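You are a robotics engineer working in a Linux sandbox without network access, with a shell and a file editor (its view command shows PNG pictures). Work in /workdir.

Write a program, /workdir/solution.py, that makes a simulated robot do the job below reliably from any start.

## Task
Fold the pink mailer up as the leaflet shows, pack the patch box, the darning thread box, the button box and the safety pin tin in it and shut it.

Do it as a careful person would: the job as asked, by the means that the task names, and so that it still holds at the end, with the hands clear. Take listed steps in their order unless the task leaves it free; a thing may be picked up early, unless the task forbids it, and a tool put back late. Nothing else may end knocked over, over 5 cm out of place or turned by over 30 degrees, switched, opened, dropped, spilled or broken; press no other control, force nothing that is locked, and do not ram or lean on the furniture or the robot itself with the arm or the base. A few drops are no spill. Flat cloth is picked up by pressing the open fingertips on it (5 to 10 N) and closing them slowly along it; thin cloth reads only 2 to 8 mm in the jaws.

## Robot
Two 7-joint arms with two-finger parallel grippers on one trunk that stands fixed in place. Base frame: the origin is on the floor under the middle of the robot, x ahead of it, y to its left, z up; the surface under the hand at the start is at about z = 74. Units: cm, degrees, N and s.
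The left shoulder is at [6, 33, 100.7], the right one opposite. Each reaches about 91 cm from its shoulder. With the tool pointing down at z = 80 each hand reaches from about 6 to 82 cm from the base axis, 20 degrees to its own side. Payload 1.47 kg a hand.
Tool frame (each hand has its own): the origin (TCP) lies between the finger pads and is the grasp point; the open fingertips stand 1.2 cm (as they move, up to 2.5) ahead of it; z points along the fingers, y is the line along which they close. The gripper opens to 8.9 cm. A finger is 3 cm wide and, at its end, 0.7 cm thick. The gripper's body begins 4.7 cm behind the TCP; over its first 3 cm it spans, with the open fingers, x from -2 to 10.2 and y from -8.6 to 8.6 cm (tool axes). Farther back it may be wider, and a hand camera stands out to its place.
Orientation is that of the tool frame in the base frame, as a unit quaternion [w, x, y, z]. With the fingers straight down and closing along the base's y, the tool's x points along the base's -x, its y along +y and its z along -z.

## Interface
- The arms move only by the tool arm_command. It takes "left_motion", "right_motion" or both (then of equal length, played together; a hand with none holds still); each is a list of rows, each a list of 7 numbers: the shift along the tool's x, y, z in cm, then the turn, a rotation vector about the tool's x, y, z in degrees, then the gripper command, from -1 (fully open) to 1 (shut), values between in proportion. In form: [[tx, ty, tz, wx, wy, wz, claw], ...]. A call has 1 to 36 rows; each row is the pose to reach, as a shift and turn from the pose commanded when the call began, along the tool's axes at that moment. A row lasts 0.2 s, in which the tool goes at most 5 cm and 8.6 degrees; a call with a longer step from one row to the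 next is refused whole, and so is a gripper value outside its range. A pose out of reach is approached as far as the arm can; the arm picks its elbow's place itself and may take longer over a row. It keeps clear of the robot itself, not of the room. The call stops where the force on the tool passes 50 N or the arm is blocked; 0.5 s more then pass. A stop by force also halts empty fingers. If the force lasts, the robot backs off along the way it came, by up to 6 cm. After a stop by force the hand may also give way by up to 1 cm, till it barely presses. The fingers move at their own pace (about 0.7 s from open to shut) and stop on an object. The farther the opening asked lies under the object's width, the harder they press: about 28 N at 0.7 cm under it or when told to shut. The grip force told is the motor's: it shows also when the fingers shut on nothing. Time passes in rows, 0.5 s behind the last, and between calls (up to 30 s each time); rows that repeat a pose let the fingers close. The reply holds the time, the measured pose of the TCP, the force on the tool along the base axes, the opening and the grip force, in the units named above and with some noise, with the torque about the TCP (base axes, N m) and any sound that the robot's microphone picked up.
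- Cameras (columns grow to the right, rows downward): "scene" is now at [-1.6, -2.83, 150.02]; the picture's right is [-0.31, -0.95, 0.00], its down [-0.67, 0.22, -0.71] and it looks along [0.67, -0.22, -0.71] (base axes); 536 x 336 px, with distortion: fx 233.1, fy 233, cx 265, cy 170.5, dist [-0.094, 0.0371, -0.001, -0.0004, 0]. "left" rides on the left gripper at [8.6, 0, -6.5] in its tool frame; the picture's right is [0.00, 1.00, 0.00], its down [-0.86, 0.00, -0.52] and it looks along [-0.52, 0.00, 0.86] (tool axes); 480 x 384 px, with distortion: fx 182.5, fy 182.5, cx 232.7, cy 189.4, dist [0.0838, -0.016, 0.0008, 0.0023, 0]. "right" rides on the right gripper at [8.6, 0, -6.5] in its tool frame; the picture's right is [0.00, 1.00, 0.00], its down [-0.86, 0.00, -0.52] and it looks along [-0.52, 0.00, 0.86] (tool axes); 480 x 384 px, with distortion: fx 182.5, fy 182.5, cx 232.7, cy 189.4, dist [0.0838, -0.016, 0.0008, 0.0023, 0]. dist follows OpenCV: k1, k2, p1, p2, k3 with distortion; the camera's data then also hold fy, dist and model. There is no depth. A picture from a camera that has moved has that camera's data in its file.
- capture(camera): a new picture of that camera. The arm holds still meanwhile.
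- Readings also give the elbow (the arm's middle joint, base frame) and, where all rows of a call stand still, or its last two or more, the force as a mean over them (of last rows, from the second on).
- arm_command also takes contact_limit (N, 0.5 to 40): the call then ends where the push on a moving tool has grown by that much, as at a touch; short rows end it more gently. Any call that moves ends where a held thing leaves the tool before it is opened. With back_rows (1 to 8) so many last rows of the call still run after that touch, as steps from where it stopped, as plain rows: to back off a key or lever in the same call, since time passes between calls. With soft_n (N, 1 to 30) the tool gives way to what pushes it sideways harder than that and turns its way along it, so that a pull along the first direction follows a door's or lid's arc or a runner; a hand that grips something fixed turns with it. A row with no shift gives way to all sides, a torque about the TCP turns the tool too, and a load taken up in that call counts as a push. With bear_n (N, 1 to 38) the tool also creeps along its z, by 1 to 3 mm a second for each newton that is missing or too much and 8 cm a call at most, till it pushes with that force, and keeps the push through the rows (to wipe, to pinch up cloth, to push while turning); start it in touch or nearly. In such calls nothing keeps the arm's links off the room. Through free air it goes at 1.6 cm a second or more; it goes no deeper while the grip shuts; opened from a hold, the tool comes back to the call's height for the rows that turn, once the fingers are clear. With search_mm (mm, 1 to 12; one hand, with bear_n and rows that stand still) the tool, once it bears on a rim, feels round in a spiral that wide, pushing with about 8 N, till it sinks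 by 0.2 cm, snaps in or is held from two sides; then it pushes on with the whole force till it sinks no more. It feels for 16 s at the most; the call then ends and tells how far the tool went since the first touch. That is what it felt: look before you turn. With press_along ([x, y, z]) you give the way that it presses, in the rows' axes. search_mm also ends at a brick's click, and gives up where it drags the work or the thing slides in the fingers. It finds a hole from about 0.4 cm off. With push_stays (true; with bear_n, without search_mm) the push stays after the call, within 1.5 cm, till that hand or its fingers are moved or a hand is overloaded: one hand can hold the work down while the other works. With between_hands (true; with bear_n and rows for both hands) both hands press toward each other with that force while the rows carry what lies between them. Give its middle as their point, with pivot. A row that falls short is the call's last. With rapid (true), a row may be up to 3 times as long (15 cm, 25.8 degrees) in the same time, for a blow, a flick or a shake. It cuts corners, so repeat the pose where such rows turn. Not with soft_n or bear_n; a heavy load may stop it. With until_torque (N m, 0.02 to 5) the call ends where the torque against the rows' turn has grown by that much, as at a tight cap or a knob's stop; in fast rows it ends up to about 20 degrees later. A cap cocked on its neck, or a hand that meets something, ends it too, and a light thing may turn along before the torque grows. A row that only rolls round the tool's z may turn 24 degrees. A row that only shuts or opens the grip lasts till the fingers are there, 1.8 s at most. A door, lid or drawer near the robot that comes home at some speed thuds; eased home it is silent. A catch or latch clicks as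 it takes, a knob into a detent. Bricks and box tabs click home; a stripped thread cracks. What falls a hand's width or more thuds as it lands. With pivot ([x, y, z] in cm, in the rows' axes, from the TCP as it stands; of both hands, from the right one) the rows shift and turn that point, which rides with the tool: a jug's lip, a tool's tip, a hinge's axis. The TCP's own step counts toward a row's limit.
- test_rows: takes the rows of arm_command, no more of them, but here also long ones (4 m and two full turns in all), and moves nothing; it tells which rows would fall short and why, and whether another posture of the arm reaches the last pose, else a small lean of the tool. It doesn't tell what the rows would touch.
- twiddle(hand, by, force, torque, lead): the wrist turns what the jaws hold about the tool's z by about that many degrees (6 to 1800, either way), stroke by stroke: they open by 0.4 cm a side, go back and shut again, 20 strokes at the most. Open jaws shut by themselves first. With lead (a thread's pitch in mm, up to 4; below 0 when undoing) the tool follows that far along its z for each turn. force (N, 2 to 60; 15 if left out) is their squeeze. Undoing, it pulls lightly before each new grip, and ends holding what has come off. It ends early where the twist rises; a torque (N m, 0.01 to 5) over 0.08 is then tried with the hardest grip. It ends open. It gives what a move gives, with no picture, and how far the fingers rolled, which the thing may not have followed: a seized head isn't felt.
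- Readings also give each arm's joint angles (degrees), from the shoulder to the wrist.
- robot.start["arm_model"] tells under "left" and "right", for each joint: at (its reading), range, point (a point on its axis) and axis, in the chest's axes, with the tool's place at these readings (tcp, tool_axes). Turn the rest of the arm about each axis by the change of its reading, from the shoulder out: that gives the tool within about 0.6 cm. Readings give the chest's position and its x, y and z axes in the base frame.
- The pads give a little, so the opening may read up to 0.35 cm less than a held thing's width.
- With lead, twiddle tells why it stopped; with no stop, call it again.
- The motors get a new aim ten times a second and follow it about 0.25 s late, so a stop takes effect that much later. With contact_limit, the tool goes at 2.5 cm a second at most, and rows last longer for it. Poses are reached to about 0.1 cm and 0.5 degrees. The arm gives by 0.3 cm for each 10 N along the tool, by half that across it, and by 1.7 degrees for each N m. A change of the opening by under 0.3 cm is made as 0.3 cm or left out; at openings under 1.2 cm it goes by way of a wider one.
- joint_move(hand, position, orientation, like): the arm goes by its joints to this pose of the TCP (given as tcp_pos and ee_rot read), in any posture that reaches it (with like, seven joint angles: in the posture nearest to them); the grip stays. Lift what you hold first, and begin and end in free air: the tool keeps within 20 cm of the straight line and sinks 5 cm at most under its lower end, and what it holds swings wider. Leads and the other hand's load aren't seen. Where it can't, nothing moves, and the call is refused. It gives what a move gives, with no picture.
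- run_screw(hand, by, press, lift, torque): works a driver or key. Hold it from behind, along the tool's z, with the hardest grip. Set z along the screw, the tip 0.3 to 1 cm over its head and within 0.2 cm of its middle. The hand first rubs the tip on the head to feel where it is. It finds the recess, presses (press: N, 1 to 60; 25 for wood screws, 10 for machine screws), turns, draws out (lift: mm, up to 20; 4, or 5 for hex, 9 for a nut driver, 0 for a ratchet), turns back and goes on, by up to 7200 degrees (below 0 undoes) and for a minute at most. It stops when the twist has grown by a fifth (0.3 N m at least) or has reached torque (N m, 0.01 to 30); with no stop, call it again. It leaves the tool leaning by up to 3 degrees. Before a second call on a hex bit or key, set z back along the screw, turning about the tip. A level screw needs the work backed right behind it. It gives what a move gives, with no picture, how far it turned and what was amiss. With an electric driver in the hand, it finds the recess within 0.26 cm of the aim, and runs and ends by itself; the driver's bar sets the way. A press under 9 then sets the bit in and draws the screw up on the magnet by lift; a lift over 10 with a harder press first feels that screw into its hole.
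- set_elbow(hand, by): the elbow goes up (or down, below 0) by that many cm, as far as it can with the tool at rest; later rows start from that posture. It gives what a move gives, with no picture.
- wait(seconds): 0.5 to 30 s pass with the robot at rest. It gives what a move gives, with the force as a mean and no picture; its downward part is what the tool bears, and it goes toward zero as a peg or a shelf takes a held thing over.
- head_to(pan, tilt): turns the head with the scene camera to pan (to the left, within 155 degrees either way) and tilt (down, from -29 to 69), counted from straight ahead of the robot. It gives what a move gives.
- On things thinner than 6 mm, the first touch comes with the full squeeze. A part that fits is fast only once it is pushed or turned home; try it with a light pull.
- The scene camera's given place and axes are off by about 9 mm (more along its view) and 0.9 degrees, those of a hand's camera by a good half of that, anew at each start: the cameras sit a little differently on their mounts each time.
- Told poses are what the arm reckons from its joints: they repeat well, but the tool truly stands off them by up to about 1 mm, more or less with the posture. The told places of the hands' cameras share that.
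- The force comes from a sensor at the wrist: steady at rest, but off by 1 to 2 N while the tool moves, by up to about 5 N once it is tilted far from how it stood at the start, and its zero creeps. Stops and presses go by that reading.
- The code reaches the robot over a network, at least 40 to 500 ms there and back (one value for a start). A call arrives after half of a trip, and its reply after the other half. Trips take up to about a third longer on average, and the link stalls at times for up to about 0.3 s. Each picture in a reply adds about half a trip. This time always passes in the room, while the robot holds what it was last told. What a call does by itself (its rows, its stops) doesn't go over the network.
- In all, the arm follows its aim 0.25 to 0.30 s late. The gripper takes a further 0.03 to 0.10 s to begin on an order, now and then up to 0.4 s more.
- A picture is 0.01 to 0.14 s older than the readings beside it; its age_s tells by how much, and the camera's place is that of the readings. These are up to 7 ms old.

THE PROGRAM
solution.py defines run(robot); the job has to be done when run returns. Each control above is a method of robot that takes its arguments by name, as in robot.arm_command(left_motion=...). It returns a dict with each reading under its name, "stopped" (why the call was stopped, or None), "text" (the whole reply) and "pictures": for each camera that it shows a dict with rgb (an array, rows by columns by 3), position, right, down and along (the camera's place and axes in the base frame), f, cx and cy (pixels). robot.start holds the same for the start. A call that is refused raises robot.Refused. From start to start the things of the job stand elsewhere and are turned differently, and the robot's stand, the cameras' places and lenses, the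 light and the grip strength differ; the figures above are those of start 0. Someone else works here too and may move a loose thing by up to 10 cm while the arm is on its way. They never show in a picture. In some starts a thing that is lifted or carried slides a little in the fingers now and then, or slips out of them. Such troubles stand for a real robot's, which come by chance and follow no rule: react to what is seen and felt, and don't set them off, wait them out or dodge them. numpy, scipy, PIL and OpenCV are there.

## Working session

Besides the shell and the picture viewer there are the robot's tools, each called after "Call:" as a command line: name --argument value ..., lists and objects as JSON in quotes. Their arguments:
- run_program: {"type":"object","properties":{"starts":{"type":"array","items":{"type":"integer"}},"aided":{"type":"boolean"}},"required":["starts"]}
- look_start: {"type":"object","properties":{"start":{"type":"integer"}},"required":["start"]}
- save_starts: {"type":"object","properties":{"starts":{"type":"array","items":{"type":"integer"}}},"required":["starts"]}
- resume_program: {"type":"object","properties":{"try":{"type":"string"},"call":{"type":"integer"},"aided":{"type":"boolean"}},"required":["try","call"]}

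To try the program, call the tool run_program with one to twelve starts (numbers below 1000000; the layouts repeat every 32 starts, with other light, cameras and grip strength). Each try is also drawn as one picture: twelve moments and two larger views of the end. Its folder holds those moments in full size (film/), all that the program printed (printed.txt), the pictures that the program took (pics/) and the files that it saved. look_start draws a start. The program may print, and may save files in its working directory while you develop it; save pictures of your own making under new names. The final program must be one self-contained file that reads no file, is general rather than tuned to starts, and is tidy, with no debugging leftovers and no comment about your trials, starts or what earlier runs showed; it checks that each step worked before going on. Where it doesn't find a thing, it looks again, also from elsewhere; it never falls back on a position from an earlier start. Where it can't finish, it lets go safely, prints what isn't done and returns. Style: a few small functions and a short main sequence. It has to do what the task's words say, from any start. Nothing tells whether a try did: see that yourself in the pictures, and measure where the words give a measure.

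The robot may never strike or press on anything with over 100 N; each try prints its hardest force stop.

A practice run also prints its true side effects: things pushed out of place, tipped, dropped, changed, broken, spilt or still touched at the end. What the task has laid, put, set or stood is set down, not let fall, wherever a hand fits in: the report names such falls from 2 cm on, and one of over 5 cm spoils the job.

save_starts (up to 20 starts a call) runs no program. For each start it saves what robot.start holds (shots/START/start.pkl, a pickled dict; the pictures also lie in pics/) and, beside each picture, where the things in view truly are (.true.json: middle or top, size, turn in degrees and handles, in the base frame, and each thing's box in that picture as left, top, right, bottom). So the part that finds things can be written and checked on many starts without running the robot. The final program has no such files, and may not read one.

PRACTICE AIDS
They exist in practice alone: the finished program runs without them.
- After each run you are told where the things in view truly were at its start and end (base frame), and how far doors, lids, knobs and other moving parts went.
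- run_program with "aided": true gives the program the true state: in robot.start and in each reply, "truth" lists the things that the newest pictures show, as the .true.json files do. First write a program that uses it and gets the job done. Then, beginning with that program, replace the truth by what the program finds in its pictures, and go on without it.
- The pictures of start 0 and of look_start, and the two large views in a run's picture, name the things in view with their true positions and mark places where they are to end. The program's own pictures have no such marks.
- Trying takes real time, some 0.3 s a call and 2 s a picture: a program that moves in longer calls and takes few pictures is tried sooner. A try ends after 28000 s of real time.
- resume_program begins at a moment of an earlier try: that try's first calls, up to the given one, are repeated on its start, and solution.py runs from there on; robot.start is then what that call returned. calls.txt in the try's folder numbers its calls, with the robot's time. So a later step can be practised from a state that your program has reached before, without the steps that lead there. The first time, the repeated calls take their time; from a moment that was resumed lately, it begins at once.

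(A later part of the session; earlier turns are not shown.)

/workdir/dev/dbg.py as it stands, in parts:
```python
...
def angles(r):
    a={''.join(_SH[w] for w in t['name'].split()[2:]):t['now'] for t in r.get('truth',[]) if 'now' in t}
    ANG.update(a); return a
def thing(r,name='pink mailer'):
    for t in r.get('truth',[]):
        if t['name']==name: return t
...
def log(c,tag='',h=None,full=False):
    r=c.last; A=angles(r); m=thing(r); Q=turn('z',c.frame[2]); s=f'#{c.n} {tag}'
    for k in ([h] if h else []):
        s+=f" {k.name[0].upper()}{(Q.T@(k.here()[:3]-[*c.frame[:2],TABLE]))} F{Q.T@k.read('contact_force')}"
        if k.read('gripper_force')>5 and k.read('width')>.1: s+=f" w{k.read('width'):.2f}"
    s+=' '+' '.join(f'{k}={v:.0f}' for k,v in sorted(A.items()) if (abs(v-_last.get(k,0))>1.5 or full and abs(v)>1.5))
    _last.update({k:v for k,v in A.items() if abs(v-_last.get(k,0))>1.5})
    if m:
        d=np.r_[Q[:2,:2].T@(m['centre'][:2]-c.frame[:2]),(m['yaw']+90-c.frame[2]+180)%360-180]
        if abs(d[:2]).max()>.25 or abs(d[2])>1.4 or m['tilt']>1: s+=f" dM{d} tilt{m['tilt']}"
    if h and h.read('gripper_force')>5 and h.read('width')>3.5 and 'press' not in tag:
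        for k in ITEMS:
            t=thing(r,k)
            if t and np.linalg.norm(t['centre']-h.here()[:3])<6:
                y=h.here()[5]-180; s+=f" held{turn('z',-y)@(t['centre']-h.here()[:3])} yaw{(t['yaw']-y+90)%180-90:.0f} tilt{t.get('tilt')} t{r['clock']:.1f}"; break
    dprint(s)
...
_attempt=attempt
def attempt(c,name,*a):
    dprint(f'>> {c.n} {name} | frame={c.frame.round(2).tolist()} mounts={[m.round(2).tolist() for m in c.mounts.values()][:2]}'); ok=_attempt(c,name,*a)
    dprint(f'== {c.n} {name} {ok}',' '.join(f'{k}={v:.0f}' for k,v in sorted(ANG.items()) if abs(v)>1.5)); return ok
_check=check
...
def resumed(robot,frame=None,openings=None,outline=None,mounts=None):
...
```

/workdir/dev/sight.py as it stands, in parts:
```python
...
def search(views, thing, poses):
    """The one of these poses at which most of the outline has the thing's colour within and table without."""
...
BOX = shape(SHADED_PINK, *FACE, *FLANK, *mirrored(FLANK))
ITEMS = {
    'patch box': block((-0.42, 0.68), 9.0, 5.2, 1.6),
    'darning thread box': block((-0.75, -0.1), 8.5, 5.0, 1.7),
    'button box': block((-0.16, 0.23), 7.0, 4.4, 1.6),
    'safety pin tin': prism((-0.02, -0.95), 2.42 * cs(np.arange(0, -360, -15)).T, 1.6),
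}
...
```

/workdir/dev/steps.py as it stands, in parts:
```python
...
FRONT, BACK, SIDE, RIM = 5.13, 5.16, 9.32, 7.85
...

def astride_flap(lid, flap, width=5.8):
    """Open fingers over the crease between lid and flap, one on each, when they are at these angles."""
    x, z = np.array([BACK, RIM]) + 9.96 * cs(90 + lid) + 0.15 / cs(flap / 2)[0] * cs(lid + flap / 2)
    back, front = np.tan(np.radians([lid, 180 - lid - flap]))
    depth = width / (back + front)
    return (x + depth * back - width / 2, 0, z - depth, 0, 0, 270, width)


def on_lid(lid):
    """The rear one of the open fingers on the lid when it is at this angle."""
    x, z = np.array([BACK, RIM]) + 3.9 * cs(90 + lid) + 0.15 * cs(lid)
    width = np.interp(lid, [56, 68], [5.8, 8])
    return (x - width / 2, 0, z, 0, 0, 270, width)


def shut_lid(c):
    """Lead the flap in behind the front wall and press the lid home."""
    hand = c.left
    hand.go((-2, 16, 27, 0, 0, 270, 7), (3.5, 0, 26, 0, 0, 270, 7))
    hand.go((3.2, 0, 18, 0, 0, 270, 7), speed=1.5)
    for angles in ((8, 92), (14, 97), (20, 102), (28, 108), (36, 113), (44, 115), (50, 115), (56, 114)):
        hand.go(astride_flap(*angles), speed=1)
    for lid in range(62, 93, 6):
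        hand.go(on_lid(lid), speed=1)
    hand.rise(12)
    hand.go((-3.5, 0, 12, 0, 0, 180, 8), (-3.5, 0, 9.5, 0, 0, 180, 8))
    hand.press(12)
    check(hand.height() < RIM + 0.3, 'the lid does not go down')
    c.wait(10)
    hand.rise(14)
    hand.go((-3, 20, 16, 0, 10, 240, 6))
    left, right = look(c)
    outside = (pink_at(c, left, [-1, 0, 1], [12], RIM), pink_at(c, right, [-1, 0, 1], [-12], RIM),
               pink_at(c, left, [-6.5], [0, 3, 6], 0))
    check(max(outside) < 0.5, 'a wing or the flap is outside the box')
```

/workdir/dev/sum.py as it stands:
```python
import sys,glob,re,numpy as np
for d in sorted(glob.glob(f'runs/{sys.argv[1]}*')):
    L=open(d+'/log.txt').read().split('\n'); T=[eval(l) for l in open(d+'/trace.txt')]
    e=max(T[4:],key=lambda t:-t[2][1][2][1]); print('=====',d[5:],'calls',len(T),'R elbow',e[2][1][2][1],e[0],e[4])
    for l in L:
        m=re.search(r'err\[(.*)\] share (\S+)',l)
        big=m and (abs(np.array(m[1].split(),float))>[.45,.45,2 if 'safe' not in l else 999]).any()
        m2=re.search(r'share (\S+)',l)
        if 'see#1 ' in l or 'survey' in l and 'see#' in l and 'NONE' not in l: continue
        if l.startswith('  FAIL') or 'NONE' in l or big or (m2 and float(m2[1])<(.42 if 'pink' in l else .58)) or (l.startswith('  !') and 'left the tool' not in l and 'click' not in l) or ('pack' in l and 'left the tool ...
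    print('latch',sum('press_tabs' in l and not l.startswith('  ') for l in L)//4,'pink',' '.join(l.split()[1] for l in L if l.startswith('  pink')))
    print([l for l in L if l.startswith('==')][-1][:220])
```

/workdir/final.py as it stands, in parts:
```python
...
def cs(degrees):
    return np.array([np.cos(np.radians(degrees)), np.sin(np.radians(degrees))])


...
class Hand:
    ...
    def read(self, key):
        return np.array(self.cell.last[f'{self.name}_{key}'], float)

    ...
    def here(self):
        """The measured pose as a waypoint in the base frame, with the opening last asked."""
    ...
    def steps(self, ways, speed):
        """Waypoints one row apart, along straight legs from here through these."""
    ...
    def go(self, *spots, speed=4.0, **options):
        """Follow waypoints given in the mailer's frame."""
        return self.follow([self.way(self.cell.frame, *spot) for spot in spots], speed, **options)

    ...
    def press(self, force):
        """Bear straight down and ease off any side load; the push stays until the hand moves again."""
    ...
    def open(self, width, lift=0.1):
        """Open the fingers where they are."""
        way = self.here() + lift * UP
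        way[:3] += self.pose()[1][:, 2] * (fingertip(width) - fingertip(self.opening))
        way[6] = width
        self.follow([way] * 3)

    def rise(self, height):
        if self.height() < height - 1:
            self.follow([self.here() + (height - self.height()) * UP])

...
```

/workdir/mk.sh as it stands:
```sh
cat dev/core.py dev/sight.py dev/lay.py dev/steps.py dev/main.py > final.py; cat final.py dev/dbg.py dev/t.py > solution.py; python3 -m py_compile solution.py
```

```bash
cd /workdir && python3 - <<'E'
s=open('dev/steps.py').read()
a=s.index('def astride_flap'); b=s.index('    hand.press(12)')
s=s[:a]+'''def astride_flap(lid, flap, width=5):
    """Open fingers over the crease between lid and flap, one on each, when they are at these angles."""
    x, z = np.array([BACK, RIM]) + 9.96 * cs(90 + lid) + 0.15 / cs(flap / 2)[0] * cs(lid + flap / 2)
    back, front = np.tan(np.radians([lid, 180 - lid - flap]))
    depth = width / (back + front)
    return (x + depth * back - width / 2, 0, z - depth, 0, 0, 270, width)


def shut_lid(c):
    """Lead the flap in behind the front wall and press the lid home."""
    hand = c.left
    hand.go((-2, 16, 27, 0, 0, 270, 7), (3.5, 0, 26, 0, 0, 270, 7))
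    hand.go((3.2, 0, 18, 0, 0, 270, 7), speed=1.5)
    for lid, flap in ((8, 92), (14, 97), (20, 104), (28, 112), (36, 120), (44, 126), (50, 128), (56, 127),
                      (62, 121), (68, 113), (75, 105), (82, 98), (89, 91)):
        hand.go(astride_flap(lid, flap), speed=1)
    hand.rise(18)
    hand.go((-3.5, 0, 18, 0, 0, 180, 8), (-3.5, 0, 9.5, 0, 0, 180, 8), speed=2.5)
'''+s[b:]
open('dev/steps.py','w').write(s)
s=open('dev/dbg.py').read()
s=s.replace("""and 'press' not in tag:
        for k in ITEMS:
            t=thing(r,k)
            if t and np.linalg.norm(t['centre']-h.here()[:3])<6:""","""and 'pack' in tag:
        for k in [c.item]:
            t=thing(r,k)
            if t:""").replace("def attempt(c,name,*a):\n","def attempt(c,name,*a):\n    c.item=a[-1]\n")
open('dev/dbg.py','w').write(s)
E
cat > dev/held.py <<'E'
import sys,glob,re,numpy as np
for d in sorted(sum([glob.glob(f'runs/{a}*') for a in sys.argv[1:]],[])):
    first=None
    for l in open(d+'/log.txt'):
        m=re.search(r'held\[(.*?)\] yaw(\S+) tilt(\S+)',l)
        if not m or 'pack' not in l: continue
        v=np.array(m[1].split(),float)
        if 'pick_up' in l: first=v; y0=float(m[2]); said=0
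        elif first is not None and not said and abs(v[2]-first[2])<1.2 and (abs(v-first).max()>.25 or float(m[3])>12): said=1; print(d[5:],first,y0,re.sub(r'F\[.*?\]','',l.strip())[:110])
E
python3 dev/held.py 060 062
M=$(grep "^>>" runs/062_start35/log.txt | tail -1 | sed 's/.*mounts=//'); F=$(grep "^>> 373" runs/062_start35/log.txt | sed 's/.*frame=//;s/ mounts.*//'); cat > dev/t.py <<E
def run(robot):
    c=resumed(robot,frame=$F,outline=BOX,mounts=$M); c.frame[0]-=0.2
    attempt(c,'shut',shut_lid)
E
sh mk.sh
```

```text
060_start28 [ 0.1 -0.   0.6] -1.0 #318 pack R[-3.1 -5.  11. ]  w4.91  held[ 0.1  0.  -0. ] yaw0 tilt1 t700.8
062_start32 [-0.1  0.   0.3] -1.0 #276 pack L[-7.1 21.  11. ]  w4.41  dM[ 0.1 -0.3  0.1] tilt0 held[-0.1 -0.1 -0.2] yaw-1 tilt9 t590.1
062_start34 [0.3 0.  0.6] -0.0 #240 pack R[ 0.4  0.  10.5]  w4.92  held[ 0.3 -0.   0.2] yaw0 tilt2 t513.2
062_start35 [0.  0.  0.4] 0.0 #290 pack L[-7. 21. 11.]  w4.39  held[0.1 0.  0.1] yaw-1 tilt10 t647.4
062_start36 [ 0.3 -0.   0.5] 0.0 #269 pack R[-2.9 -4.9 11.1]  w4.93  held[ 0.1 -0.   0.2] yaw-0 tilt1 t557.8
```

Call:
resume_program --try "062_start35" --call 373 --aided true

```text
start 35: the program ran to its end; ended at 898 s after 27 calls; force stops 0; side effects: none; picture: runs/063_start35/film.png
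truly, at the start (base frame, cm): pink mailer middle [53.9, -9.6, 74.1], turned -84.0 degrees; patch box middle [63.3, 21.2, 74.8], turned -162.0 degrees; pink mailer inside top [54.3, -9.6, 74.3], turned -84.0 degrees; darning thread box middle [49.1, -47.8, 74.8], turned -81.0 degrees; button box middle [49.4, 24.4, 74.8], turned -76.0 degrees; safety pin tin middle [61.0, -50.2, 74.8], turned -165.0 degrees; pink mailer left front ear middle [43.9, 0.7, 74.1], turned to -0.0 degrees (shut 90.0, open 0.0); pink mailer right front ear middle [46.3, -21.8, 74.1], turned to -0.0 degrees (shut 90.0, open 0.0); pink mailer left wall top middle [52.0, 7.7, 74.1], turned to 0.0 degrees (shut 90.0, open 0.0); pink mailer left outer wall middle [52.5, 3.5, 74.1], turned to -0.0 degrees (shut 90.0, open 0.0); pink mailer left inner wall middle [51.6, 11.7, 74.1], turned to 0.0 degrees (shut 90.0, open 0.0); pink mailer front wall middle [45.0, -10.6, 74.1], turned to 0.0 degrees (shut 90.0, open 0.0); pink mailer right wall top middle [55.7, -26.9, 74.1], turned to 0.0 degrees (shut 90.0, open 0.0); pink mailer right outer wall middle [55.3, -22.7, 74.1], turned to -0.0 degrees (shut 90.0, open 0.0); pink mailer right inner wall middle [56.2, -31.0, 74.1], turned to 0.0 degrees (shut 90.0, open 0.0); pink mailer left back ear middle [61.5, 2.5, 74.1], turned to 0.0 degrees (shut 90.0, open 0.0)
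truly, at the end (base frame, cm): pink mailer right wall top middle [46.0, -21.7, 81.9], turned to 90.2 degrees (shut 90.0, open 0.0); pink mailer left wall top middle [45.8, -3.6, 81.9], turned to 87.8 degrees (shut 90.0, open 0.0); pink mailer right outer wall middle [46.0, -22.0, 78.0], turned to 89.7 degrees (shut 90.0, open 0.0); pink mailer right lid wing middle [46.2, -20.8, 78.8], turned to 91.9 degrees (shut 90.0, open 0.0); pink mailer right inner wall middle [45.9, -21.3, 78.1], turned to 89.3 degrees (shut 90.0, open 0.0); pink mailer left outer wall middle [45.8, -3.3, 78.0], turned to 89.7 degrees (shut 90.0, open 0.0); pink mailer left lid wing middle [46.1, -4.5, 78.8], turned to 91.0 degrees (shut 90.0, open 0.0); pink mailer left inner wall middle [45.8, -4.0, 78.1], turned to 91.6 degrees (shut 90.0, open 0.0); pink mailer lid middle [45.9, -12.7, 81.6], turned to 91.5 degrees (shut 90.0, open 0.0); pink mailer front wall middle [40.7, -12.7, 78.0], turned to 89.3 degrees (shut 90.0, open 0.0); pink mailer tuck flap middle [41.0, -12.7, 77.9], turned to 88.2 degrees (shut 90.0, open 0.0); pink mailer back wall middle [51.0, -12.6, 78.0], turned to 91.0 degrees (shut 90.0, open 0.0)
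truly, parts that move: pink mailer left front ear turns from 90 (shut) to 0 (open) degrees: -0 at the start, -25.3 to 147.8 on the way, 89.5 at the end; pink mailer right front ear turns from 90 (shut) to 0 (open) degrees: -0 at the start, -25.3 to 150.2 on the way, 89.5 at the end; pink mailer left wall top turns from 90 (shut) to 0 (open) degrees: 0 at the start, 0 to 96.2 on the way, 87.8 at the end; pink mailer left outer wall turns from 90 (shut) to 0 (open) degrees: -0 at the start, -0 to 90.3 on the way, 89.7 at the end; pink mailer left inner wall turns from 90 (shut) to 0 (open) degrees: 0 at the start, 0 to 110 on the way, 91.6 at the end; pink mailer front wall turns from 90 (shut) to 0 (open) degrees: 0 at the start, 0 to 147.4 on the way, 89.3 at the end; pink mailer right wall top turns from 90 (shut) to 0 (open) degrees: 0 at the start, -0.9 to 98.1 on the way, 90.2 at the end; pink mailer right outer wall turns from 90 (shut) to 0 (open) degrees: -0 at the start, -0 to 90.1 on the way, 89.7 at the end
```

```bash
cd /workdir && cut -c1-110 runs/063*/log.txt | sed 's/shut_lid//' | head -24
```

```text
>> 0 shut | frame=[46.07, -12.64, 0.05] mounts=[[-0.31, 0.13, 0.55, 0.43, -0.46, 0.35], [0.48, -0.02, -0.16, 0
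#1  L[ 3.5 -0.1 26. ] F[-0.2  0.1  0.5] LWt=89 LlG=91 RWt=91 RbE=90 RfE=90 RiW=88 RlG=92 RoW=90 T=50 d
#2  L[ 3.2  0.  18.2] F[-0.8 -0.8  2.6] LiW=91 T=83 bW=91 fW=91 l=4 dM[ 0.3 -0.1 -0.1] tilt0
#3  L[ 1.5  0.1 17. ] F[-0.4 -0.6  2.4] T=91 l=8 dM[ 0.3 -0.1 -0.1] tilt0
#4  L[ 0.9  0.  16. ] F[0.3 1.7 2.7] T=95 l=13 dM[ 0.3 -0.1 -0.1] tilt0
#5  L[ 0.3 -0.2 14.9] F[-0.2 -0.1  3.9] T=99 l=19 dM[ 0.3 -0.1 -0.1] tilt0
#6  L[-0.1 -0.1 13.3] F[-0.3 -0.3  5.3] T=107 l=27 dM[ 0.3 -0.1 -0.1] tilt0
#7  L[-0.1 -0.  12.1] F[-0.5 -1.2  5.8] T=116 l=33 dM[ 0.3 -0.1 -0.1] tilt0
#8  L[-0.1  0.  11.1] F[-0.  -0.5  8.5] T=120 l=40 dM[ 0.3 -0.1 -0.1] tilt0
#9  L[-0.1 -0.  10.6] F[-0.5  1.1  9.6] T=123 l=45 dM[ 0.3 -0.1 -0.1] tilt0
#10  L[-0.5  0.  10.1] F[ 1.5 -0.7  7.9] w5.28 l=54
#11  L[-1.1  0.1 10. ] F[ 2.8 -0.6  6.8] w5.28 T=120 l=58
#12  L[-1.6  0.1  9.7] F[2.7 0.8 7. ] w5.33 T=118 l=62 dM[-0.3 -0.1 -0.1] tilt0
#13  L[-2.1 -0.1  9.5] F[2.3 2.2 9.9] w5.40 T=116 l=65 dM[-0.7 -0.2 -0.1] tilt0
#14  L[-2.4 -0.1  9.1] F[ 0.   3.1 15.1] w5.52 T=111 l=70 dM[-0.7 -0.2 -0.1] tilt0
#15  L[-2.4 -0.1  8.4] F[-2.4  4.7 20.6] w5.76 T=102 l=82 dM[-0.7 -0.2 -0.1] tilt1
#16 rise< L[-2.4  0.2 13.8] F[0.4 0.1 0.2] T=106 l=68 dM[-0.6  0.  -0.1] tilt0
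  !16 rise< stopped in row 3 (left hand): the held thing left the tool
#17 rise< L[-2.4 -0.1 18. ] F[-0.2  0.1  0.3]  dM[-0.6  0.  -0.1] tilt0
#18  L[-3.6 -0.   9.5] F[-1.1  0.3  1.1] LfE=90 T=98 l=81 dM[-0.3  0.   0.9] tilt0
#19 press< L[-3.5 -0.   7.9] F[-0.6  0.   2.5] T=89 l=91 dM[-0.3  0.   0.9] tilt0
#20 press< L[-3.5 -0.1  7.6] F[-2.8  2.3 12. ] w8.16 fW=89
#21  
#22 rise< L[-3.6  0.1 13.2] F[-0.3  0.4  0.2] 
```

```bash
cd /workdir && python3 - <<'E'
s=open('dev/steps.py').read()
s=s.replace('''def shut_lid(c):''','''def on_lid(lid):
    """The rear one of the open fingers on the lid when it is at this angle."""
    x, z = np.array([BACK, RIM]) + 4.3 * cs(90 + lid) + 0.15 * cs(lid)
    width = np.interp(lid, [62, 80], [5, 8])
    return (x - width / 2, 0, z, 0, 0, 270, width)


def shut_lid(c):''')
s=s.replace('''    for lid, flap in ((8, 92), (14, 97), (20, 104), (28, 112), (36, 120), (44, 126), (50, 128), (56, 127),
                      (62, 121), (68, 113), (75, 105), (82, 98), (89, 91)):
        hand.go(astride_flap(lid, flap), speed=1)
''','''    for lid, flap in ((8, 92), (14, 97), (20, 104), (28, 112), (36, 120), (44, 126), (50, 128), (56, 127), (62, 121)):
        hand.go(astride_flap(lid, flap), speed=1)
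    for lid in range(68, 93, 6):
        hand.go(on_lid(lid), speed=1)
''')
open('dev/steps.py','w').write(s)
E
: > dev/t.py; sh mk.sh
```

```text
(no output)
```

Call:
run_program --starts '[38,40,42,43,44,45]' --aided true

```text
start 38: the program ran to its end; ended at 635 s after 296 calls; force stops 0; side effects: none; picture: runs/064_start38/film.png
truly, at the start (base frame, cm): pink mailer middle [51.8, -10.0, 74.1], turned -90.0 degrees; patch box middle [62.0, 20.5, 74.8], turned 78.0 degrees; pink mailer inside top [52.2, -10.0, 74.3], turned -90.0 degrees; darning thread box middle [51.5, -51.9, 74.8], turned 149.0 degrees; button box middle [51.7, 23.3, 74.8], turned 98.0 degrees; safety pin tin middle [62.6, -38.9, 74.8], turned 93.0 degrees; pink mailer left front ear middle [42.9, 1.3, 74.1], turned to -0.0 degrees (shut 90.0, open 0.0); pink mailer left outer wall middle [51.8, 3.2, 74.1], turned to -0.0 degrees (shut 90.0, open 0.0); pink mailer left wall top middle [51.8, 7.4, 74.1], turned to 0.0 degrees (shut 90.0, open 0.0); pink mailer left inner wall middle [51.8, 11.5, 74.1], turned to 0.0 degrees (shut 90.0, open 0.0); pink mailer left back ear middle [60.6, 1.3, 74.1], turned to 0.0 degrees (shut 90.0, open 0.0); pink mailer front wall middle [42.8, -10.0, 74.1], turned to -0.0 degrees (shut 90.0, open 0.0); pink mailer back wall middle [60.8, -10.0, 74.1], turned to -0.0 degrees (shut 90.0, open 0.0); pink mailer right front ear middle [43.0, -21.3, 74.1], turned to -0.0 degrees (shut 90.0, open 0.0); pink mailer left lid wing middle [69.5, 1.1, 74.1], turned to 0.0 degrees (shut 90.0, open 0.0); pink mailer right outer wall middle [51.8, -23.2, 74.1], turned to -0.0 degrees (shut 90.0, open 0.0)
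truly, at the end (base frame, cm): pink mailer middle [46.5, -10.8, 74.1], turned -89.0 degrees; patch box middle [46.9, -10.6, 75.1], turned 1.0 degrees; pink mailer inside top [46.9, -10.8, 74.3], turned -89.0 degrees; darning thread box middle [51.5, -51.9, 74.8], turned 149.0 degrees; button box middle [51.7, 23.3, 74.8], turned 98.0 degrees; safety pin tin middle [62.6, -38.9, 74.8], turned 93.0 degrees; pink mailer right wall top middle [46.7, -19.9, 81.9], turned to 90.0 degrees (shut 90.0, open 0.0); pink mailer right lid wing middle [52.0, -21.8, 86.7], turned to 0.1 degrees (shut 90.0, open 0.0); pink mailer left lid wing middle [51.6, 0.3, 86.7], turned to 0.4 degrees (shut 90.0, open 0.0); pink mailer left wall top middle [46.4, -1.8, 81.8], turned to 90.5 degrees (shut 90.0, open 0.0); pink mailer right outer wall middle [46.7, -20.2, 78.0], turned to 89.6 degrees (shut 90.0, open 0.0); pink mailer right inner wall middle [46.7, -19.5, 78.1], turned to 89.4 degrees (shut 90.0, open 0.0); pink mailer left outer wall middle [46.4, -1.5, 78.0], turned to 89.6 degrees (shut 90.0, open 0.0); pink mailer left inner wall middle [46.4, -2.2, 78.1], turned to 89.0 degrees (shut 90.0, open 0.0); pink mailer right back ear middle [49.6, -19.8, 77.9], turned to 89.5 degrees (shut 90.0, open 0.0); pink mailer left back ear middle [49.3, -1.8, 77.9], turned to 89.5 degrees (shut 90.0, open 0.0)
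truly, parts that move: pink mailer left front ear turns from 90 (shut) to 0 (open) degrees: -0 at the start, -27.8 to 149.8 on the way, 89.5 at the end; pink mailer left outer wall turns from 90 (shut) to 0 (open) degrees: -0 at the start, -0 to 90.3 on the way, 89.6 at the end; pink mailer left wall top turns from 90 (shut) to 0 (open) degrees: 0 at the start, 0 to 97.7 on the way, 90.5 at the end; pink mailer left inner wall turns from 90 (shut) to 0 (open) degrees: 0 at the start, 0 to 109.8 on the way, 89 at the end; pink mailer left back ear turns from 90 (shut) to 0 (open) degrees: 0 at the start, -70.3 to 148.2 on the way, 89.5 at the end; pink mailer front wall turns from 90 (shut) to 0 (open) degrees: -0 at the start, -0.1 to 148.6 on the way, 89.7 at the end; pink mailer back wall turns from 90 (shut) to 0 (open) degrees: -0 at the start, -0 to 160.4 on the way, 89.3 at the end; pink mailer right front ear turns from 90 (shut) to 0 (open) degrees: -0 at the start, -27.8 to 152.1 on the way, 89.5 at the end
Trouble trying to pack the darning thread box: it is not where it was.
Trouble trying to pack the darning thread box: it is not where it was.
Trouble trying to pack the darning thread box: it is not where it was.
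Trouble trying to pack the darning thread box: it is not where it was.
Not done: pack the darning thread box; pack the button box; pack the safety pin tin; fold the left wing; fold the right wing; fold the tuck flap; shut the lid

start 40: the program ran to its end; ended at 805 s after 393 calls; force stops 0; side effects: none; picture: runs/064_start40/film.png
truly, at the start (base frame, cm): pink mailer middle [52.8, -9.2, 74.1], turned -67.0 degrees; patch box middle [62.5, 29.8, 74.8], turned 28.0 degrees; pink mailer inside top [53.1, -9.0, 74.3], turned -67.0 degrees; darning thread box middle [46.7, -41.0, 74.8], turned 103.0 degrees; button box middle [46.0, 34.3, 74.8], turned 72.0 degrees; safety pin tin middle [61.1, -39.0, 74.8], turned -25.0 degrees; pink mailer right inner wall middle [61.2, -28.9, 74.1], turned to 0.0 degrees (shut 90.0, open 0.0); pink mailer right wall top middle [59.6, -25.2, 74.1], turned to 0.0 degrees (shut 90.0, open 0.0); pink mailer right front ear middle [49.0, -23.0, 74.1], turned to -0.0 degrees (shut 90.0, open 0.0); pink mailer right outer wall middle [57.9, -21.3, 74.1], turned to -0.0 degrees (shut 90.0, open 0.0); pink mailer left inner wall middle [44.4, 10.6, 74.1], turned to 0.0 degrees (shut 90.0, open 0.0); pink mailer left wall top middle [46.0, 6.8, 74.1], turned to 0.0 degrees (shut 90.0, open 0.0); pink mailer left outer wall middle [47.6, 3.0, 74.1], turned to -0.0 degrees (shut 90.0, open 0.0); pink mailer right back ear middle [65.3, -16.1, 74.1], turned to 0.0 degrees (shut 90.0, open 0.0); pink mailer front wall middle [44.5, -12.7, 74.1], turned to 0.0 degrees (shut 90.0, open 0.0); pink mailer left back ear middle [56.5, 4.7, 74.1], turned to 0.0 degrees (shut 90.0, open 0.0)
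truly, at the end (base frame, cm): pink mailer right wall top middle [46.8, -12.1, 81.9], turned to 87.9 degrees (shut 90.0, open 0.0); pink mailer left wall top middle [46.9, 5.9, 81.9], turned to 88.4 degrees (shut 90.0, open 0.0); pink mailer right front ear middle [43.9, -12.1, 77.9], turned to 89.5 degrees (shut 90.0, open 0.0); pink mailer right outer wall middle [46.8, -12.4, 78.0], turned to 89.7 degrees (shut 90.0, open 0.0); pink mailer right lid wing middle [47.1, -11.1, 78.8], turned to 94.5 degrees (shut 90.0, open 0.0); pink mailer right inner wall middle [46.8, -11.7, 78.1], turned to 91.6 degrees (shut 90.0, open 0.0); pink mailer left outer wall middle [46.9, 6.3, 78.0], turned to 89.7 degrees (shut 90.0, open 0.0); pink mailer left lid wing middle [47.2, 4.9, 78.8], turned to 93.6 degrees (shut 90.0, open 0.0); pink mailer lid middle [46.9, -3.1, 81.6], turned to 91.4 degrees (shut 90.0, open 0.0); pink mailer front wall middle [41.7, -3.1, 78.0], turned to 89.3 degrees (shut 90.0, open 0.0); pink mailer tuck flap middle [42.0, -3.1, 77.9], turned to 88.3 degrees (shut 90.0, open 0.0); pink mailer back wall middle [51.9, -3.1, 78.0], turned to 91.0 degrees (shut 90.0, open 0.0)
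truly, parts that move: pink mailer right inner wall turns from 90 (shut) to 0 (open) degrees: 0 at the start, 0 to 109.4 on the way, 91.6 at the end; pink mailer right wall top turns from 90 (shut) to 0 (open) degrees: 0 at the start, -0.9 to 98 on the way, 87.9 at the end; pink mailer right front ear turns from 90 (shut) to 0 (open) degrees: -0 at the start, -22.6 to 147.7 on the way, 89.5 at the end; pink mailer right outer wall turns from 90 (shut) to 0 (open) degrees: -0 at the start, -0 to 90.1 on the way, 89.7 at the end; pink mailer left inner wall turns from 90 (shut) to 0 (open) degrees: 0 at the start, -0.1 to 101.5 on the way, 91.1 at the end; pink mailer left wall top turns from 90 (shut) to 0 (open) degrees: 0 at the start, 0 to 96.2 on the way, 88.4 at the end; pink mailer left outer wall turns from 90 (shut) to 0 (open) degrees: -0 at the start, -0 to 90.3 on the way, 89.7 at the end; pink mailer right back ear turns from 90 (shut) to 0 (open) degrees: 0 at the start, -68.3 to 146 on the way, 89.5 at the end
The mailer is folded, packed and shut.

start 42: the program ran to its end; ended at 1025 s after 463 calls; force stops 0; side effects: none; picture: runs/064_start42/film.png
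truly, at the start (base frame, cm): pink mailer middle [63.2, -5.9, 74.1], turned 21.0 degrees; patch box middle [69.2, 37.5, 74.8], turned 140.0 degrees; pink mailer inside top [63.0, -5.5, 74.3], turned 21.0 degrees; darning thread box middle [51.2, -31.4, 74.8], turned -28.0 degrees; button box middle [58.6, 36.3, 74.8], turned -165.0 degrees; safety pin tin middle [64.1, -32.3, 74.8], turned -32.0 degrees; pink mailer left lid wing middle [46.6, 6.8, 74.1], turned to 0.0 degrees (shut 90.0, open 0.0); pink mailer tuck flap middle [53.8, 18.7, 74.1], turned to -0.0 degrees (shut 90.0, open 0.0); pink mailer lid middle [56.8, 10.8, 74.1], turned to -0.0 degrees (shut 90.0, open 0.0); pink mailer left inner wall middle [43.1, -13.5, 74.1], turned to 0.0 degrees (shut 90.0, open 0.0); pink mailer left wall top middle [46.9, -12.0, 74.1], turned to 0.0 degrees (shut 90.0, open 0.0); pink mailer left back ear middle [49.5, -1.6, 74.1], turned to 0.0 degrees (shut 90.0, open 0.0); pink mailer left outer wall middle [50.8, -10.5, 74.1], turned to -0.0 degrees (shut 90.0, open 0.0); pink mailer back wall middle [60.0, 2.6, 74.1], turned to -0.0 degrees (shut 90.0, open 0.0); pink mailer left front ear middle [55.8, -18.1, 74.1], turned to -0.0 degrees (shut 90.0, open 0.0); pink mailer right lid wing middle [67.2, 14.6, 74.1], turned to 0.0 degrees (shut 90.0, open 0.0)
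truly, at the end (base frame, cm): pink mailer right wall top middle [49.8, -6.9, 81.9], turned to 88.3 degrees (shut 90.0, open 0.0); pink mailer left wall top middle [49.6, 11.2, 81.9], turned to 88.4 degrees (shut 90.0, open 0.0); pink mailer right outer wall middle [49.8, -7.2, 78.0], turned to 89.7 degrees (shut 90.0, open 0.0); pink mailer right lid wing middle [50.1, -6.0, 78.8], turned to 92.1 degrees (shut 90.0, open 0.0); pink mailer right inner wall middle [49.8, -6.5, 78.1], turned to 91.2 degrees (shut 90.0, open 0.0); pink mailer left outer wall middle [49.6, 11.5, 78.0], turned to 89.7 degrees (shut 90.0, open 0.0); pink mailer left lid wing middle [49.9, 10.3, 78.8], turned to 91.8 degrees (shut 90.0, open 0.0); pink mailer left inner wall middle [49.6, 10.8, 78.1], turned to 91.1 degrees (shut 90.0, open 0.0); pink mailer lid middle [49.7, 2.1, 81.6], turned to 91.5 degrees (shut 90.0, open 0.0); pink mailer front wall middle [44.5, 2.1, 78.0], turned to 89.3 degrees (shut 90.0, open 0.0); pink mailer tuck flap middle [44.8, 2.1, 77.9], turned to 88.2 degrees (shut 90.0, open 0.0); pink mailer back wall middle [54.8, 2.2, 78.0], turned to 91.0 degrees (shut 90.0, open 0.0)
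truly, parts that move: pink mailer left lid wing turns from 90 (shut) to 0 (open) degrees: 0 at the start, 0 to 159.5 on the way, 91.8 at the end; pink mailer tuck flap turns from 90 (shut) to 0 (open) degrees: -0 at the start, -0.8 to 124.5 on the way, 88.2 at the end; pink mailer lid turns from 90 (shut) to 0 (open) degrees: -0 at the start, -0.7 to 91.5 on the way, 91.5 at the end; pink mailer left inner wall turns from 90 (shut) to 0 (open) degrees: 0 at the start, 0 to 109.7 on the way, 91.1 at the end; pink mailer left wall top turns from 90 (shut) to 0 (open) degrees: 0 at the start, 0 to 97.7 on the way, 88.4 at the end; pink mailer left back ear turns from 90 (shut) to 0 (open) degrees: 0 at the start, -69.2 to 146.8 on the way, 89.5 at the end; pink mailer left outer wall turns from 90 (shut) to 0 (open) degrees: -0 at the start, -0 to 90.1 on the way, 89.7 at the end; pink mailer back wall turns from 90 (shut) to 0 (open) degrees: -0 at the start, -0 to 159.8 on the way, 91 at the end
Trouble trying to lay the blank square: the left hand fell short.
Trouble trying to lay the blank square: the left hand fell short.
The mailer is folded, packed and shut.

start 43: the program ran to its end; ended at 840 s after 390 calls; force stops 0; side effects: none; picture: runs/064_start43/film.png
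truly, at the start (base frame, cm): pink mailer middle [51.9, -3.1, 74.1], turned -94.0 degrees; patch box middle [59.3, 35.9, 74.8], turned 36.0 degrees; pink mailer inside top [52.3, -3.1, 74.3], turned -94.0 degrees; darning thread box middle [51.4, -37.2, 74.8], turned 140.0 degrees; button box middle [48.5, 31.4, 74.8], turned 149.0 degrees; safety pin tin middle [63.1, -39.1, 74.8], turned -49.0 degrees; pink mailer right inner wall middle [50.3, -24.5, 74.1], turned to 0.0 degrees (shut 90.0, open 0.0); pink mailer left front ear middle [43.9, 8.8, 74.1], turned to -0.0 degrees (shut 90.0, open 0.0); pink mailer right wall top middle [50.6, -20.4, 74.1], turned to 0.0 degrees (shut 90.0, open 0.0); pink mailer left wall top middle [53.1, 14.3, 74.1], turned to 0.0 degrees (shut 90.0, open 0.0); pink mailer left outer wall middle [52.8, 10.1, 74.1], turned to -0.0 degrees (shut 90.0, open 0.0); pink mailer left inner wall middle [53.4, 18.4, 74.1], turned to 0.0 degrees (shut 90.0, open 0.0); pink mailer right outer wall middle [50.9, -16.2, 74.1], turned to -0.0 degrees (shut 90.0, open 0.0); pink mailer right back ear middle [59.9, -14.9, 74.1], turned to 0.0 degrees (shut 90.0, open 0.0); pink mailer front wall middle [42.9, -2.4, 74.1], turned to -0.0 degrees (shut 90.0, open 0.0); pink mailer right lid wing middle [68.8, -15.3, 74.1], turned to 0.0 degrees (shut 90.0, open 0.0)
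truly, at the end (base frame, cm): pink mailer right wall top middle [45.0, -12.1, 81.9], turned to 86.3 degrees (shut 90.0, open 0.0); pink mailer left wall top middle [45.8, 6.0, 81.9], turned to 87.2 degrees (shut 90.0, open 0.0); pink mailer right outer wall middle [45.0, -12.4, 78.0], turned to 89.7 degrees (shut 90.0, open 0.0); pink mailer right lid wing middle [45.3, -11.1, 78.8], turned to 93.3 degrees (shut 90.0, open 0.0); pink mailer right inner wall middle [45.0, -11.7, 78.1], turned to 93.1 degrees (shut 90.0, open 0.0); pink mailer left outer wall middle [45.8, 6.3, 78.0], turned to 89.7 degrees (shut 90.0, open 0.0); pink mailer left lid wing middle [46.0, 5.0, 78.8], turned to 91.6 degrees (shut 90.0, open 0.0); pink mailer left inner wall middle [45.8, 5.6, 78.1], turned to 92.3 degrees (shut 90.0, open 0.0); pink mailer lid middle [45.4, -3.1, 81.6], turned to 91.5 degrees (shut 90.0, open 0.0); pink mailer front wall middle [40.2, -2.8, 78.0], turned to 89.3 degrees (shut 90.0, open 0.0); pink mailer tuck flap middle [40.5, -2.8, 77.9], turned to 88.2 degrees (shut 90.0, open 0.0); pink mailer back wall middle [50.5, -3.3, 78.0], turned to 91.0 degrees (shut 90.0, open 0.0)
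truly, parts that move: pink mailer right inner wall turns from 90 (shut) to 0 (open) degrees: 0 at the start, 0 to 109.8 on the way, 93.1 at the end; pink mailer left front ear turns from 90 (shut) to 0 (open) degrees: -0 at the start, -24.2 to 148.3 on the way, 89.5 at the end; pink mailer right wall top turns from 90 (shut) to 0 (open) degrees: 0 at the start, -0.9 to 98 on the way, 86.3 at the end; pink mailer left wall top turns from 90 (shut) to 0 (open) degrees: 0 at the start, 0 to 96.6 on the way, 87.2 at the end; pink mailer left outer wall turns from 90 (shut) to 0 (open) degrees: -0 at the start, -0 to 90.3 on the way, 89.7 at the end; pink mailer left inner wall turns from 90 (shut) to 0 (open) degrees: 0 at the start, 0 to 110.2 on the way, 92.3 at the end; pink mailer right outer wall turns from 90 (shut) to 0 (open) degrees: -0 at the start, -0 to 90.3 on the way, 89.7 at the end; pink mailer right back ear turns from 90 (shut) to 0 (open) degrees: 0 at the start, -65.6 to 147.1 on the way, 89.5 at the end
The mailer is folded, packed and shut.

start 44: the program ran to its end; ended at 1072 s after 495 calls; force stops 0; side effects: none; picture: runs/064_start44/film.png
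truly, at the start (base frame, cm): pink mailer middle [70.4, -1.2, 74.1], turned 93.0 degrees; patch box middle [67.2, 38.4, 74.8], turned -88.0 degrees; pink mailer inside top [70.0, -1.3, 74.3], turned 93.0 degrees; darning thread box middle [52.9, -35.5, 74.8], turned -124.0 degrees; button box middle [54.8, 32.5, 74.8], turned -89.0 degrees; safety pin tin middle [67.4, -32.1, 74.8], turned -156.0 degrees; pink mailer right inner wall middle [69.1, 20.2, 74.1], turned to 0.0 degrees (shut 90.0, open 0.0); pink mailer right wall top middle [69.3, 16.1, 74.1], turned to 0.0 degrees (shut 90.0, open 0.0); pink mailer right back ear middle [60.9, 9.5, 74.1], turned to 0.0 degrees (shut 90.0, open 0.0); pink mailer right outer wall middle [69.6, 11.9, 74.1], turned to -0.0 degrees (shut 90.0, open 0.0); pink mailer right lid wing middle [52.0, 8.7, 74.1], turned to 0.0 degrees (shut 90.0, open 0.0); pink mailer left lid wing middle [53.3, -13.3, 74.1], turned to 0.0 degrees (shut 90.0, open 0.0); pink mailer tuck flap middle [44.1, -2.8, 74.1], turned to -0.0 degrees (shut 90.0, open 0.0); pink mailer right front ear middle [78.5, 10.5, 74.1], turned to -0.0 degrees (shut 90.0, open 0.0); pink mailer lid middle [52.5, -2.3, 74.1], turned to -0.0 degrees (shut 90.0, open 0.0); pink mailer back wall middle [61.4, -1.8, 74.1], turned to -0.0 degrees (shut 90.0, open 0.0)
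truly, at the end (base frame, cm): pink mailer right wall top middle [50.1, -10.3, 81.9], turned to 88.0 degrees (shut 90.0, open 0.0); pink mailer left wall top middle [49.8, 7.8, 81.9], turned to 86.5 degrees (shut 90.0, open 0.0); pink mailer right outer wall middle [50.1, -10.6, 78.0], turned to 89.7 degrees (shut 90.0, open 0.0); pink mailer right lid wing middle [50.4, -9.3, 78.8], turned to 92.5 degrees (shut 90.0, open 0.0); pink mailer left outer wall middle [49.8, 8.1, 78.0], turned to 89.7 degrees (shut 90.0, open 0.0); pink mailer left lid wing middle [50.1, 6.8, 78.8], turned to 93.3 degrees (shut 90.0, open 0.0); pink mailer lid middle [50.0, -1.3, 81.6], turned to 91.5 degrees (shut 90.0, open 0.0); pink mailer front wall middle [44.8, -1.4, 78.0], turned to 89.3 degrees (shut 90.0, open 0.0); pink mailer tuck flap middle [45.1, -1.4, 77.9], turned to 88.2 degrees (shut 90.0, open 0.0); pink mailer back wall middle [55.1, -1.2, 78.0], turned to 91.0 degrees (shut 90.0, open 0.0)
truly, parts that move: pink mailer right inner wall turns from 90 (shut) to 0 (open) degrees: 0 at the start, 0 to 109.2 on the way, 91.5 at the end; pink mailer right wall top turns from 90 (shut) to 0 (open) degrees: 0 at the start, -1 to 97.9 on the way, 88 at the end; pink mailer right back ear turns from 90 (shut) to 0 (open) degrees: 0 at the start, -55.7 to 148.4 on the way, 89.5 at the end; pink mailer right outer wall turns from 90 (shut) to 0 (open) degrees: -0 at the start, -0 to 90.3 on the way, 89.7 at the end; pink mailer right lid wing turns from 90 (shut) to 0 (open) degrees: 0 at the start, 0 to 160.3 on the way, 92.5 at the end; pink mailer left lid wing turns from 90 (shut) to 0 (open) degrees: 0 at the start, 0 to 161.7 on the way, 93.3 at the end; pink mailer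 tuck flap turns from 90 (shut) to 0 (open) degrees: -0 at the start, -0.8 to 124.4 on the way, 88.2 at the end; pink mailer right front ear turns from 90 (shut) to 0 (open) degrees: -0 at the start, -22.9 to 147.3 on the way, 89.5 at the end
Trouble trying to lay the blank square: the left hand fell short.
Trouble trying to lay the blank square: the left hand fell short.
The mailer is folded, packed and shut.

start 45: the program ran to its end; ended at 500 s after 221 calls; force stops 1, the hardest at 50 N; side effects: none; picture: runs/064_start45/film.png
truly, at the start (base frame, cm): pink mailer middle [58.9, -7.7, 74.1], turned 137.0 degrees; patch box middle [63.9, 19.6, 74.8], turned -3.0 degrees; pink mailer inside top [58.6, -8.0, 74.3], turned 137.0 degrees; darning thread box middle [50.5, -42.3, 74.8], turned -96.0 degrees; button box middle [48.5, 20.1, 74.8], turned 155.0 degrees; safety pin tin middle [63.5, -40.6, 74.8], turned -173.0 degrees; pink mailer left lid wing middle [54.9, -28.2, 74.1], turned to 0.0 degrees (shut 90.0, open 0.0); pink mailer tuck flap middle [40.9, -27.0, 74.1], turned to -0.0 degrees (shut 90.0, open 0.0); pink mailer lid middle [46.7, -20.8, 74.1], turned to -0.0 degrees (shut 90.0, open 0.0); pink mailer left back ear middle [61.1, -21.9, 74.1], turned to 0.0 degrees (shut 90.0, open 0.0); pink mailer back wall middle [52.8, -14.3, 74.1], turned to -0.0 degrees (shut 90.0, open 0.0); pink mailer right inner wall middle [43.2, 6.9, 74.1], turned to 0.0 degrees (shut 90.0, open 0.0); pink mailer right wall top middle [46.2, 4.1, 74.1], turned to 0.0 degrees (shut 90.0, open 0.0); pink mailer right outer wall middle [49.3, 1.3, 74.1], turned to -0.0 degrees (shut 90.0, open 0.0); pink mailer left outer wall middle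 [68.6, -16.8, 74.1], turned to -0.0 degrees (shut 90.0, open 0.0); pink mailer right lid wing middle [38.8, -13.1, 74.1], turned to 0.0 degrees (shut 90.0, open 0.0)
truly, at the end (base frame, cm): pink mailer middle [45.1, -11.0, 74.5], turned -96.0 degrees; patch box middle [63.9, 19.6, 74.8], turned -3.0 degrees; pink mailer inside top [45.5, -11.1, 74.6], turned -96.0 degrees; darning thread box middle [51.5, -43.9, 74.8], turned -100.0 degrees; button box middle [46.7, 21.2, 74.8], turned 136.0 degrees; safety pin tin middle [63.5, -40.6, 74.8], turned -173.0 degrees; pink mailer left inner wall middle [47.3, 10.3, 74.6], turned to -0.1 degrees (shut 90.0, open 0.0); pink mailer right inner wall middle [42.9, -32.4, 74.6], turned to -0.0 degrees (shut 90.0, open 0.0); pink mailer left wall top middle [46.9, 6.3, 74.6], turned to -0.1 degrees (shut 90.0, open 0.0); pink mailer right wall top middle [43.4, -28.3, 74.6], turned to 0.0 degrees (shut 90.0, open 0.0); pink mailer left outer wall middle [46.5, 2.1, 74.5], turned to 0.4 degrees (shut 90.0, open 0.0); pink mailer left front ear middle [38.0, 1.0, 76.8], turned to -0.4 degrees (shut 90.0, open 0.0); pink mailer right outer wall middle [43.8, -24.2, 74.5], turned to 0.4 degrees (shut 90.0, open 0.0); pink mailer right front ear middle [35.7, -21.4, 76.8], turned to -0.8 degrees (shut 90.0, open 0.0); pink mailer left back ear middle [55.1, -0.7, 74.2], turned to 0.2 degrees (shut 90.0, open 0.0); pink mailer right back ear middle [52.8, -23.1, 74.2], turned to 0.3 degrees (shut 90.0, open 0.0)
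truly, parts that move: pink mailer left lid wing turns from 90 (shut) to 0 (open) degrees: 0 at the start, 0 to 0.1 on the way, 0.1 at the end; pink mailer tuck flap turns from 90 (shut) to 0 (open) degrees: -0 at the start, -0 to -0 on the way, -0 at the end; pink mailer lid turns from 90 (shut) to 0 (open) degrees: -0 at the start, -0 to 0.3 on the way, 0.1 at the end; pink mailer left back ear turns from 90 (shut) to 0 (open) degrees: 0 at the start, 0 to 0.2 on the way, 0.2 at the end; pink mailer back wall turns from 90 (shut) to 0 (open) degrees: -0 at the start, -0 to 37.7 on the way, 4 at the end; pink mailer right inner wall turns from 90 (shut) to 0 (open) degrees: 0 at the start, 0 to 0 on the way, -0 at the end; pink mailer right wall top turns from 90 (shut) to 0 (open) degrees: 0 at the start, 0 to 0.1 on the way, 0 at the end; pink mailer right outer wall turns from 90 (shut) to 0 (open) degrees: -0 at the start, -0 to 3.6 on the way, 0.4 at the end
Trouble trying to lay the blank square: the right hand fell short.
Trouble trying to lay the blank square: the right hand fell short.
Trouble trying to start the front and back creases: stopped in row 3 (right hand): the force on the tool passed its limit at 50 N (the readings are from after the stop); the commanded pose is now the measured one.
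Trouble trying to start the front and back creases: the front edge does not come up.
Trouble trying to start the front and back creases: the front edge does not come up.
Trouble trying to start the front and back creases: the front edge does not come up.
Not done: start the front and back creases; raise the back wall; raise the front wall; fold the left ears; fold the right ears; fold and latch the left side; fold and latch the right side; pack the patch box; pack the darning thread box; pack the button box; pack the safety pin tin; fold the left wing; fold the right wing; fold the tuck flap; shut the lid
```

```bash
cd /workdir && sed -i 's/^    print(\[l for l in L if l.startswith(.==.)\]\[-1\]\[:220\])/    z=[l for l in L if l.startswith("==")][-1]; print(" ".join(w for w in z.split() if "=" not in w[1:] or w=="==" or abs(float(w.split("=")[1])-90)>4.5))/' dev/sum.py; python3 dev/sum.py 064; python3 dev/held.py 064; for d in runs/064*; do sed -n '/^>> .* shut the lid/,$p' $d/log.txt | grep -E "^#[0-9]+ shut_lid" | sed -n '8,16p' | grep -oE "T=[0-9]+| l=[0-9]+| [0-9. ]{3,4}\] [wTl]" | tr -d '\n' | sed 's/\] [wTl]/N/g' | cut -c1-200; echo; done
```

```text
===== 064_start38 calls 296 R elbow -38.32 287 park<let_go
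  see#267 darn NONE pick_up<pack
  FAIL#267 it is not where it was
  see#276 darn NONE pick_up<pack
  FAIL#276 it is not where it was
  see#285 darn NONE pick_up<pack
  FAIL#285 it is not where it was
  see#294 darn NONE pick_up<pack
  FAIL#294 it is not where it was
latch 5 pink 1.00 0.00 0.00 0.00 0.00 0.00 0.00
== 296 pack the darning thread box False
===== 064_start40 calls 393 R elbow -37.81 213 park<locate
latch 2 pink 1.00 0.00 0.00 0.00 0.00 0.00 0.00 0.00 0.00 0.00 0.00 0.00
== 393 shut the lid True
===== 064_start42 calls 463 R elbow -36.11 21 survey<lay_square
  !56 push_blank<lay_square left hand out of reach, approached as far as the arm can: row 10 (row 10: the arm is stretched; short by 0.8 cm and 1.0 de
  FAIL#56 the left hand fell short
  !58 rise<let_go left hand out of reach, approached as far as the arm can: row 2 (row 2: the arm is stretched; short by 1.0 cm and 0.0 degrees)
  FAIL#58 the left hand fell short
  !60 rise<park left hand out of reach, approached as far as the arm can: row 1 (row 1: the arm is stretched; short by 2.3 cm and 0.0 degrees)
  FAIL#60 the left hand fell short
  !61 rise<let_go left hand out of reach, approached as far as the arm can: row 1 (row 1: the arm is stretched; short by 1.3 cm and 0.0 degrees)
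  FAIL#61 the left hand fell short
  !63 rise<park left hand out of reach, approached as far as the arm can: row 1 (row 1: the arm is stretched; short by 2.3 cm and 0.0 degrees)
  see#320 darn [ 51.3 -31.4 152. ] err[0.11 0.01 0.  ] share 0.51 pick_up<pack
latch 2 pink 1.00 0.00 0.00 0.00 0.00 0.00 0.00 0.00 0.00 0.00 0.00 0.00
== 463 shut the lid True
===== 064_start43 calls 390 R elbow -37.22 156 park<locate
  see#5 pink NONE locate<survey
latch 2 pink 1.00 0.00 0.00 0.00 0.00 0.00 0.00 0.00 0.00 0.00 0.00 0.00
== 390 shut the lid True
===== 064_start44 calls 495 R elbow -39.92 255 fold_ear<fold_ears
  !109 push_blank<lay_square left hand out of reach, approached as far as the arm can: row 11 (row 11: the arm is stretched; short by 0.4 cm and 1.0 d
  !110 rise<park left hand out of reach, approached as far as the arm can: row 2 (row 2: the arm is stretched; short by 1.2 cm and 0.0 degrees)
  FAIL#110 the left hand fell short
  !112 rise<let_go left hand out of reach, approached as far as the arm can: row 1 (row 1: the arm is stretched; short by 1.1 cm and 0.0 degrees)
  FAIL#112 the left hand fell short
  !114 rise<park left hand out of reach, approached as far as the arm can: row 1 (row 1: the arm is stretched; short by 2.1 cm and 0.0 degrees)
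  FAIL#114 the left hand fell short
  !115 rise<let_go left hand out of reach, approached as far as the arm can: row 1 (row 1: the arm is stretched; short by 2.0 cm and 0.0 degrees)
  FAIL#115 the left hand fell short
  !117 rise<park left hand out of reach, approached as far as the arm can: row 1 (row 1: the arm is stretched; short by 2.4 cm and 0.0 degrees)
latch 2 pink 1.00 0.00 0.00 0.00 0.00 0.00 0.00 0.00 0.00 0.00 0.00 0.00
== 495 shut the lid True
===== 064_start45 calls 221 R elbow -37.8 59 survey<lay_square
  !33 push_blank<lay_square right hand out of reach, approached as far as the arm can: row 13 (row 13: the arm is stretched; short by 0.4 cm and 1.0 d
  !34 rise<park right hand out of reach, approached as far as the arm can: row 2 (row 2: the arm is stretched; short by 2.2 cm and 0.0 degrees)
  FAIL#34 the right hand fell short
  !35 rise<let_go right hand out of reach, approached as far as the arm can: row 1 (row 1: the arm is stretched; short by 1.2 cm and 0.0 degrees)
  FAIL#35 the right hand fell short
  !37 rise<park right hand out of reach, approached as far as the arm can: row 1 (row 1: the arm is stretched; short by 1.2 cm and 0.0 degrees)
  FAIL#37 the right hand fell short
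  !38 rise<let_go right hand out of reach, approached as far as the arm can: row 1 (row 1: the arm is stretched; short by 2.1 cm and 0.0 degrees)
  FAIL#38 the right hand fell short
  !40 rise<park right hand out of reach, approached as far as the arm can: row 1 (row 1: the arm is stretched; short by 2.4 cm and 0.0 degrees)
  !133 start_creases stopped in row 3 (right hand): the force on the tool passed its limit at 50 N (the readings are from after the stop)
  FAIL#133 stopped in row 3 (right hand): the force on the tool passed its limit at 50 N (the readings are from after the stop); the commanded pose is
  !148 HANDS 0.6 lift_front_edge<start_creases
  !153 HANDS 0.7 lift_front_edge<start_creases
  !158 HANDS 0.6 lift_front_edge<start_creases
  !176 HANDS 0.8 lift_front_edge<start_creases
  !181 HANDS 0.8 lift_front_edge<start_creases
  !204 HANDS 0.7 lift_front_edge<start_creases
  !214 HANDS 0.8 lift_front_edge<start_creases
latch 0 pink 
== 221 start the front and back creases False bW=4 fW=28

 10.7N l=46 11. N l=54  9.7N l=59  6.4N l=64T=106 l=69 2.6N l=73 3. N l=77  3.1N l=83  3.3N l=91

  8.3N l=39  8.9N l=44  9.4N l=51  7.1NT=122 l=58 3.6N l=69 3.1N 4.1N l=76 3.7N l=84 5.3N l=89

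  8.7N l=38 10.4N 10. N l=53 8.2NT=122 l=57  3.6N l=70 4.1N l=76 4.2N l=84 4.7N l=91

  5.4N  7.4N l=39  9.2N  8.8N l=53  8.8NT=121 l=58  3.6N l=70 2.9N 3.4N l=77  4.5N l=82
```

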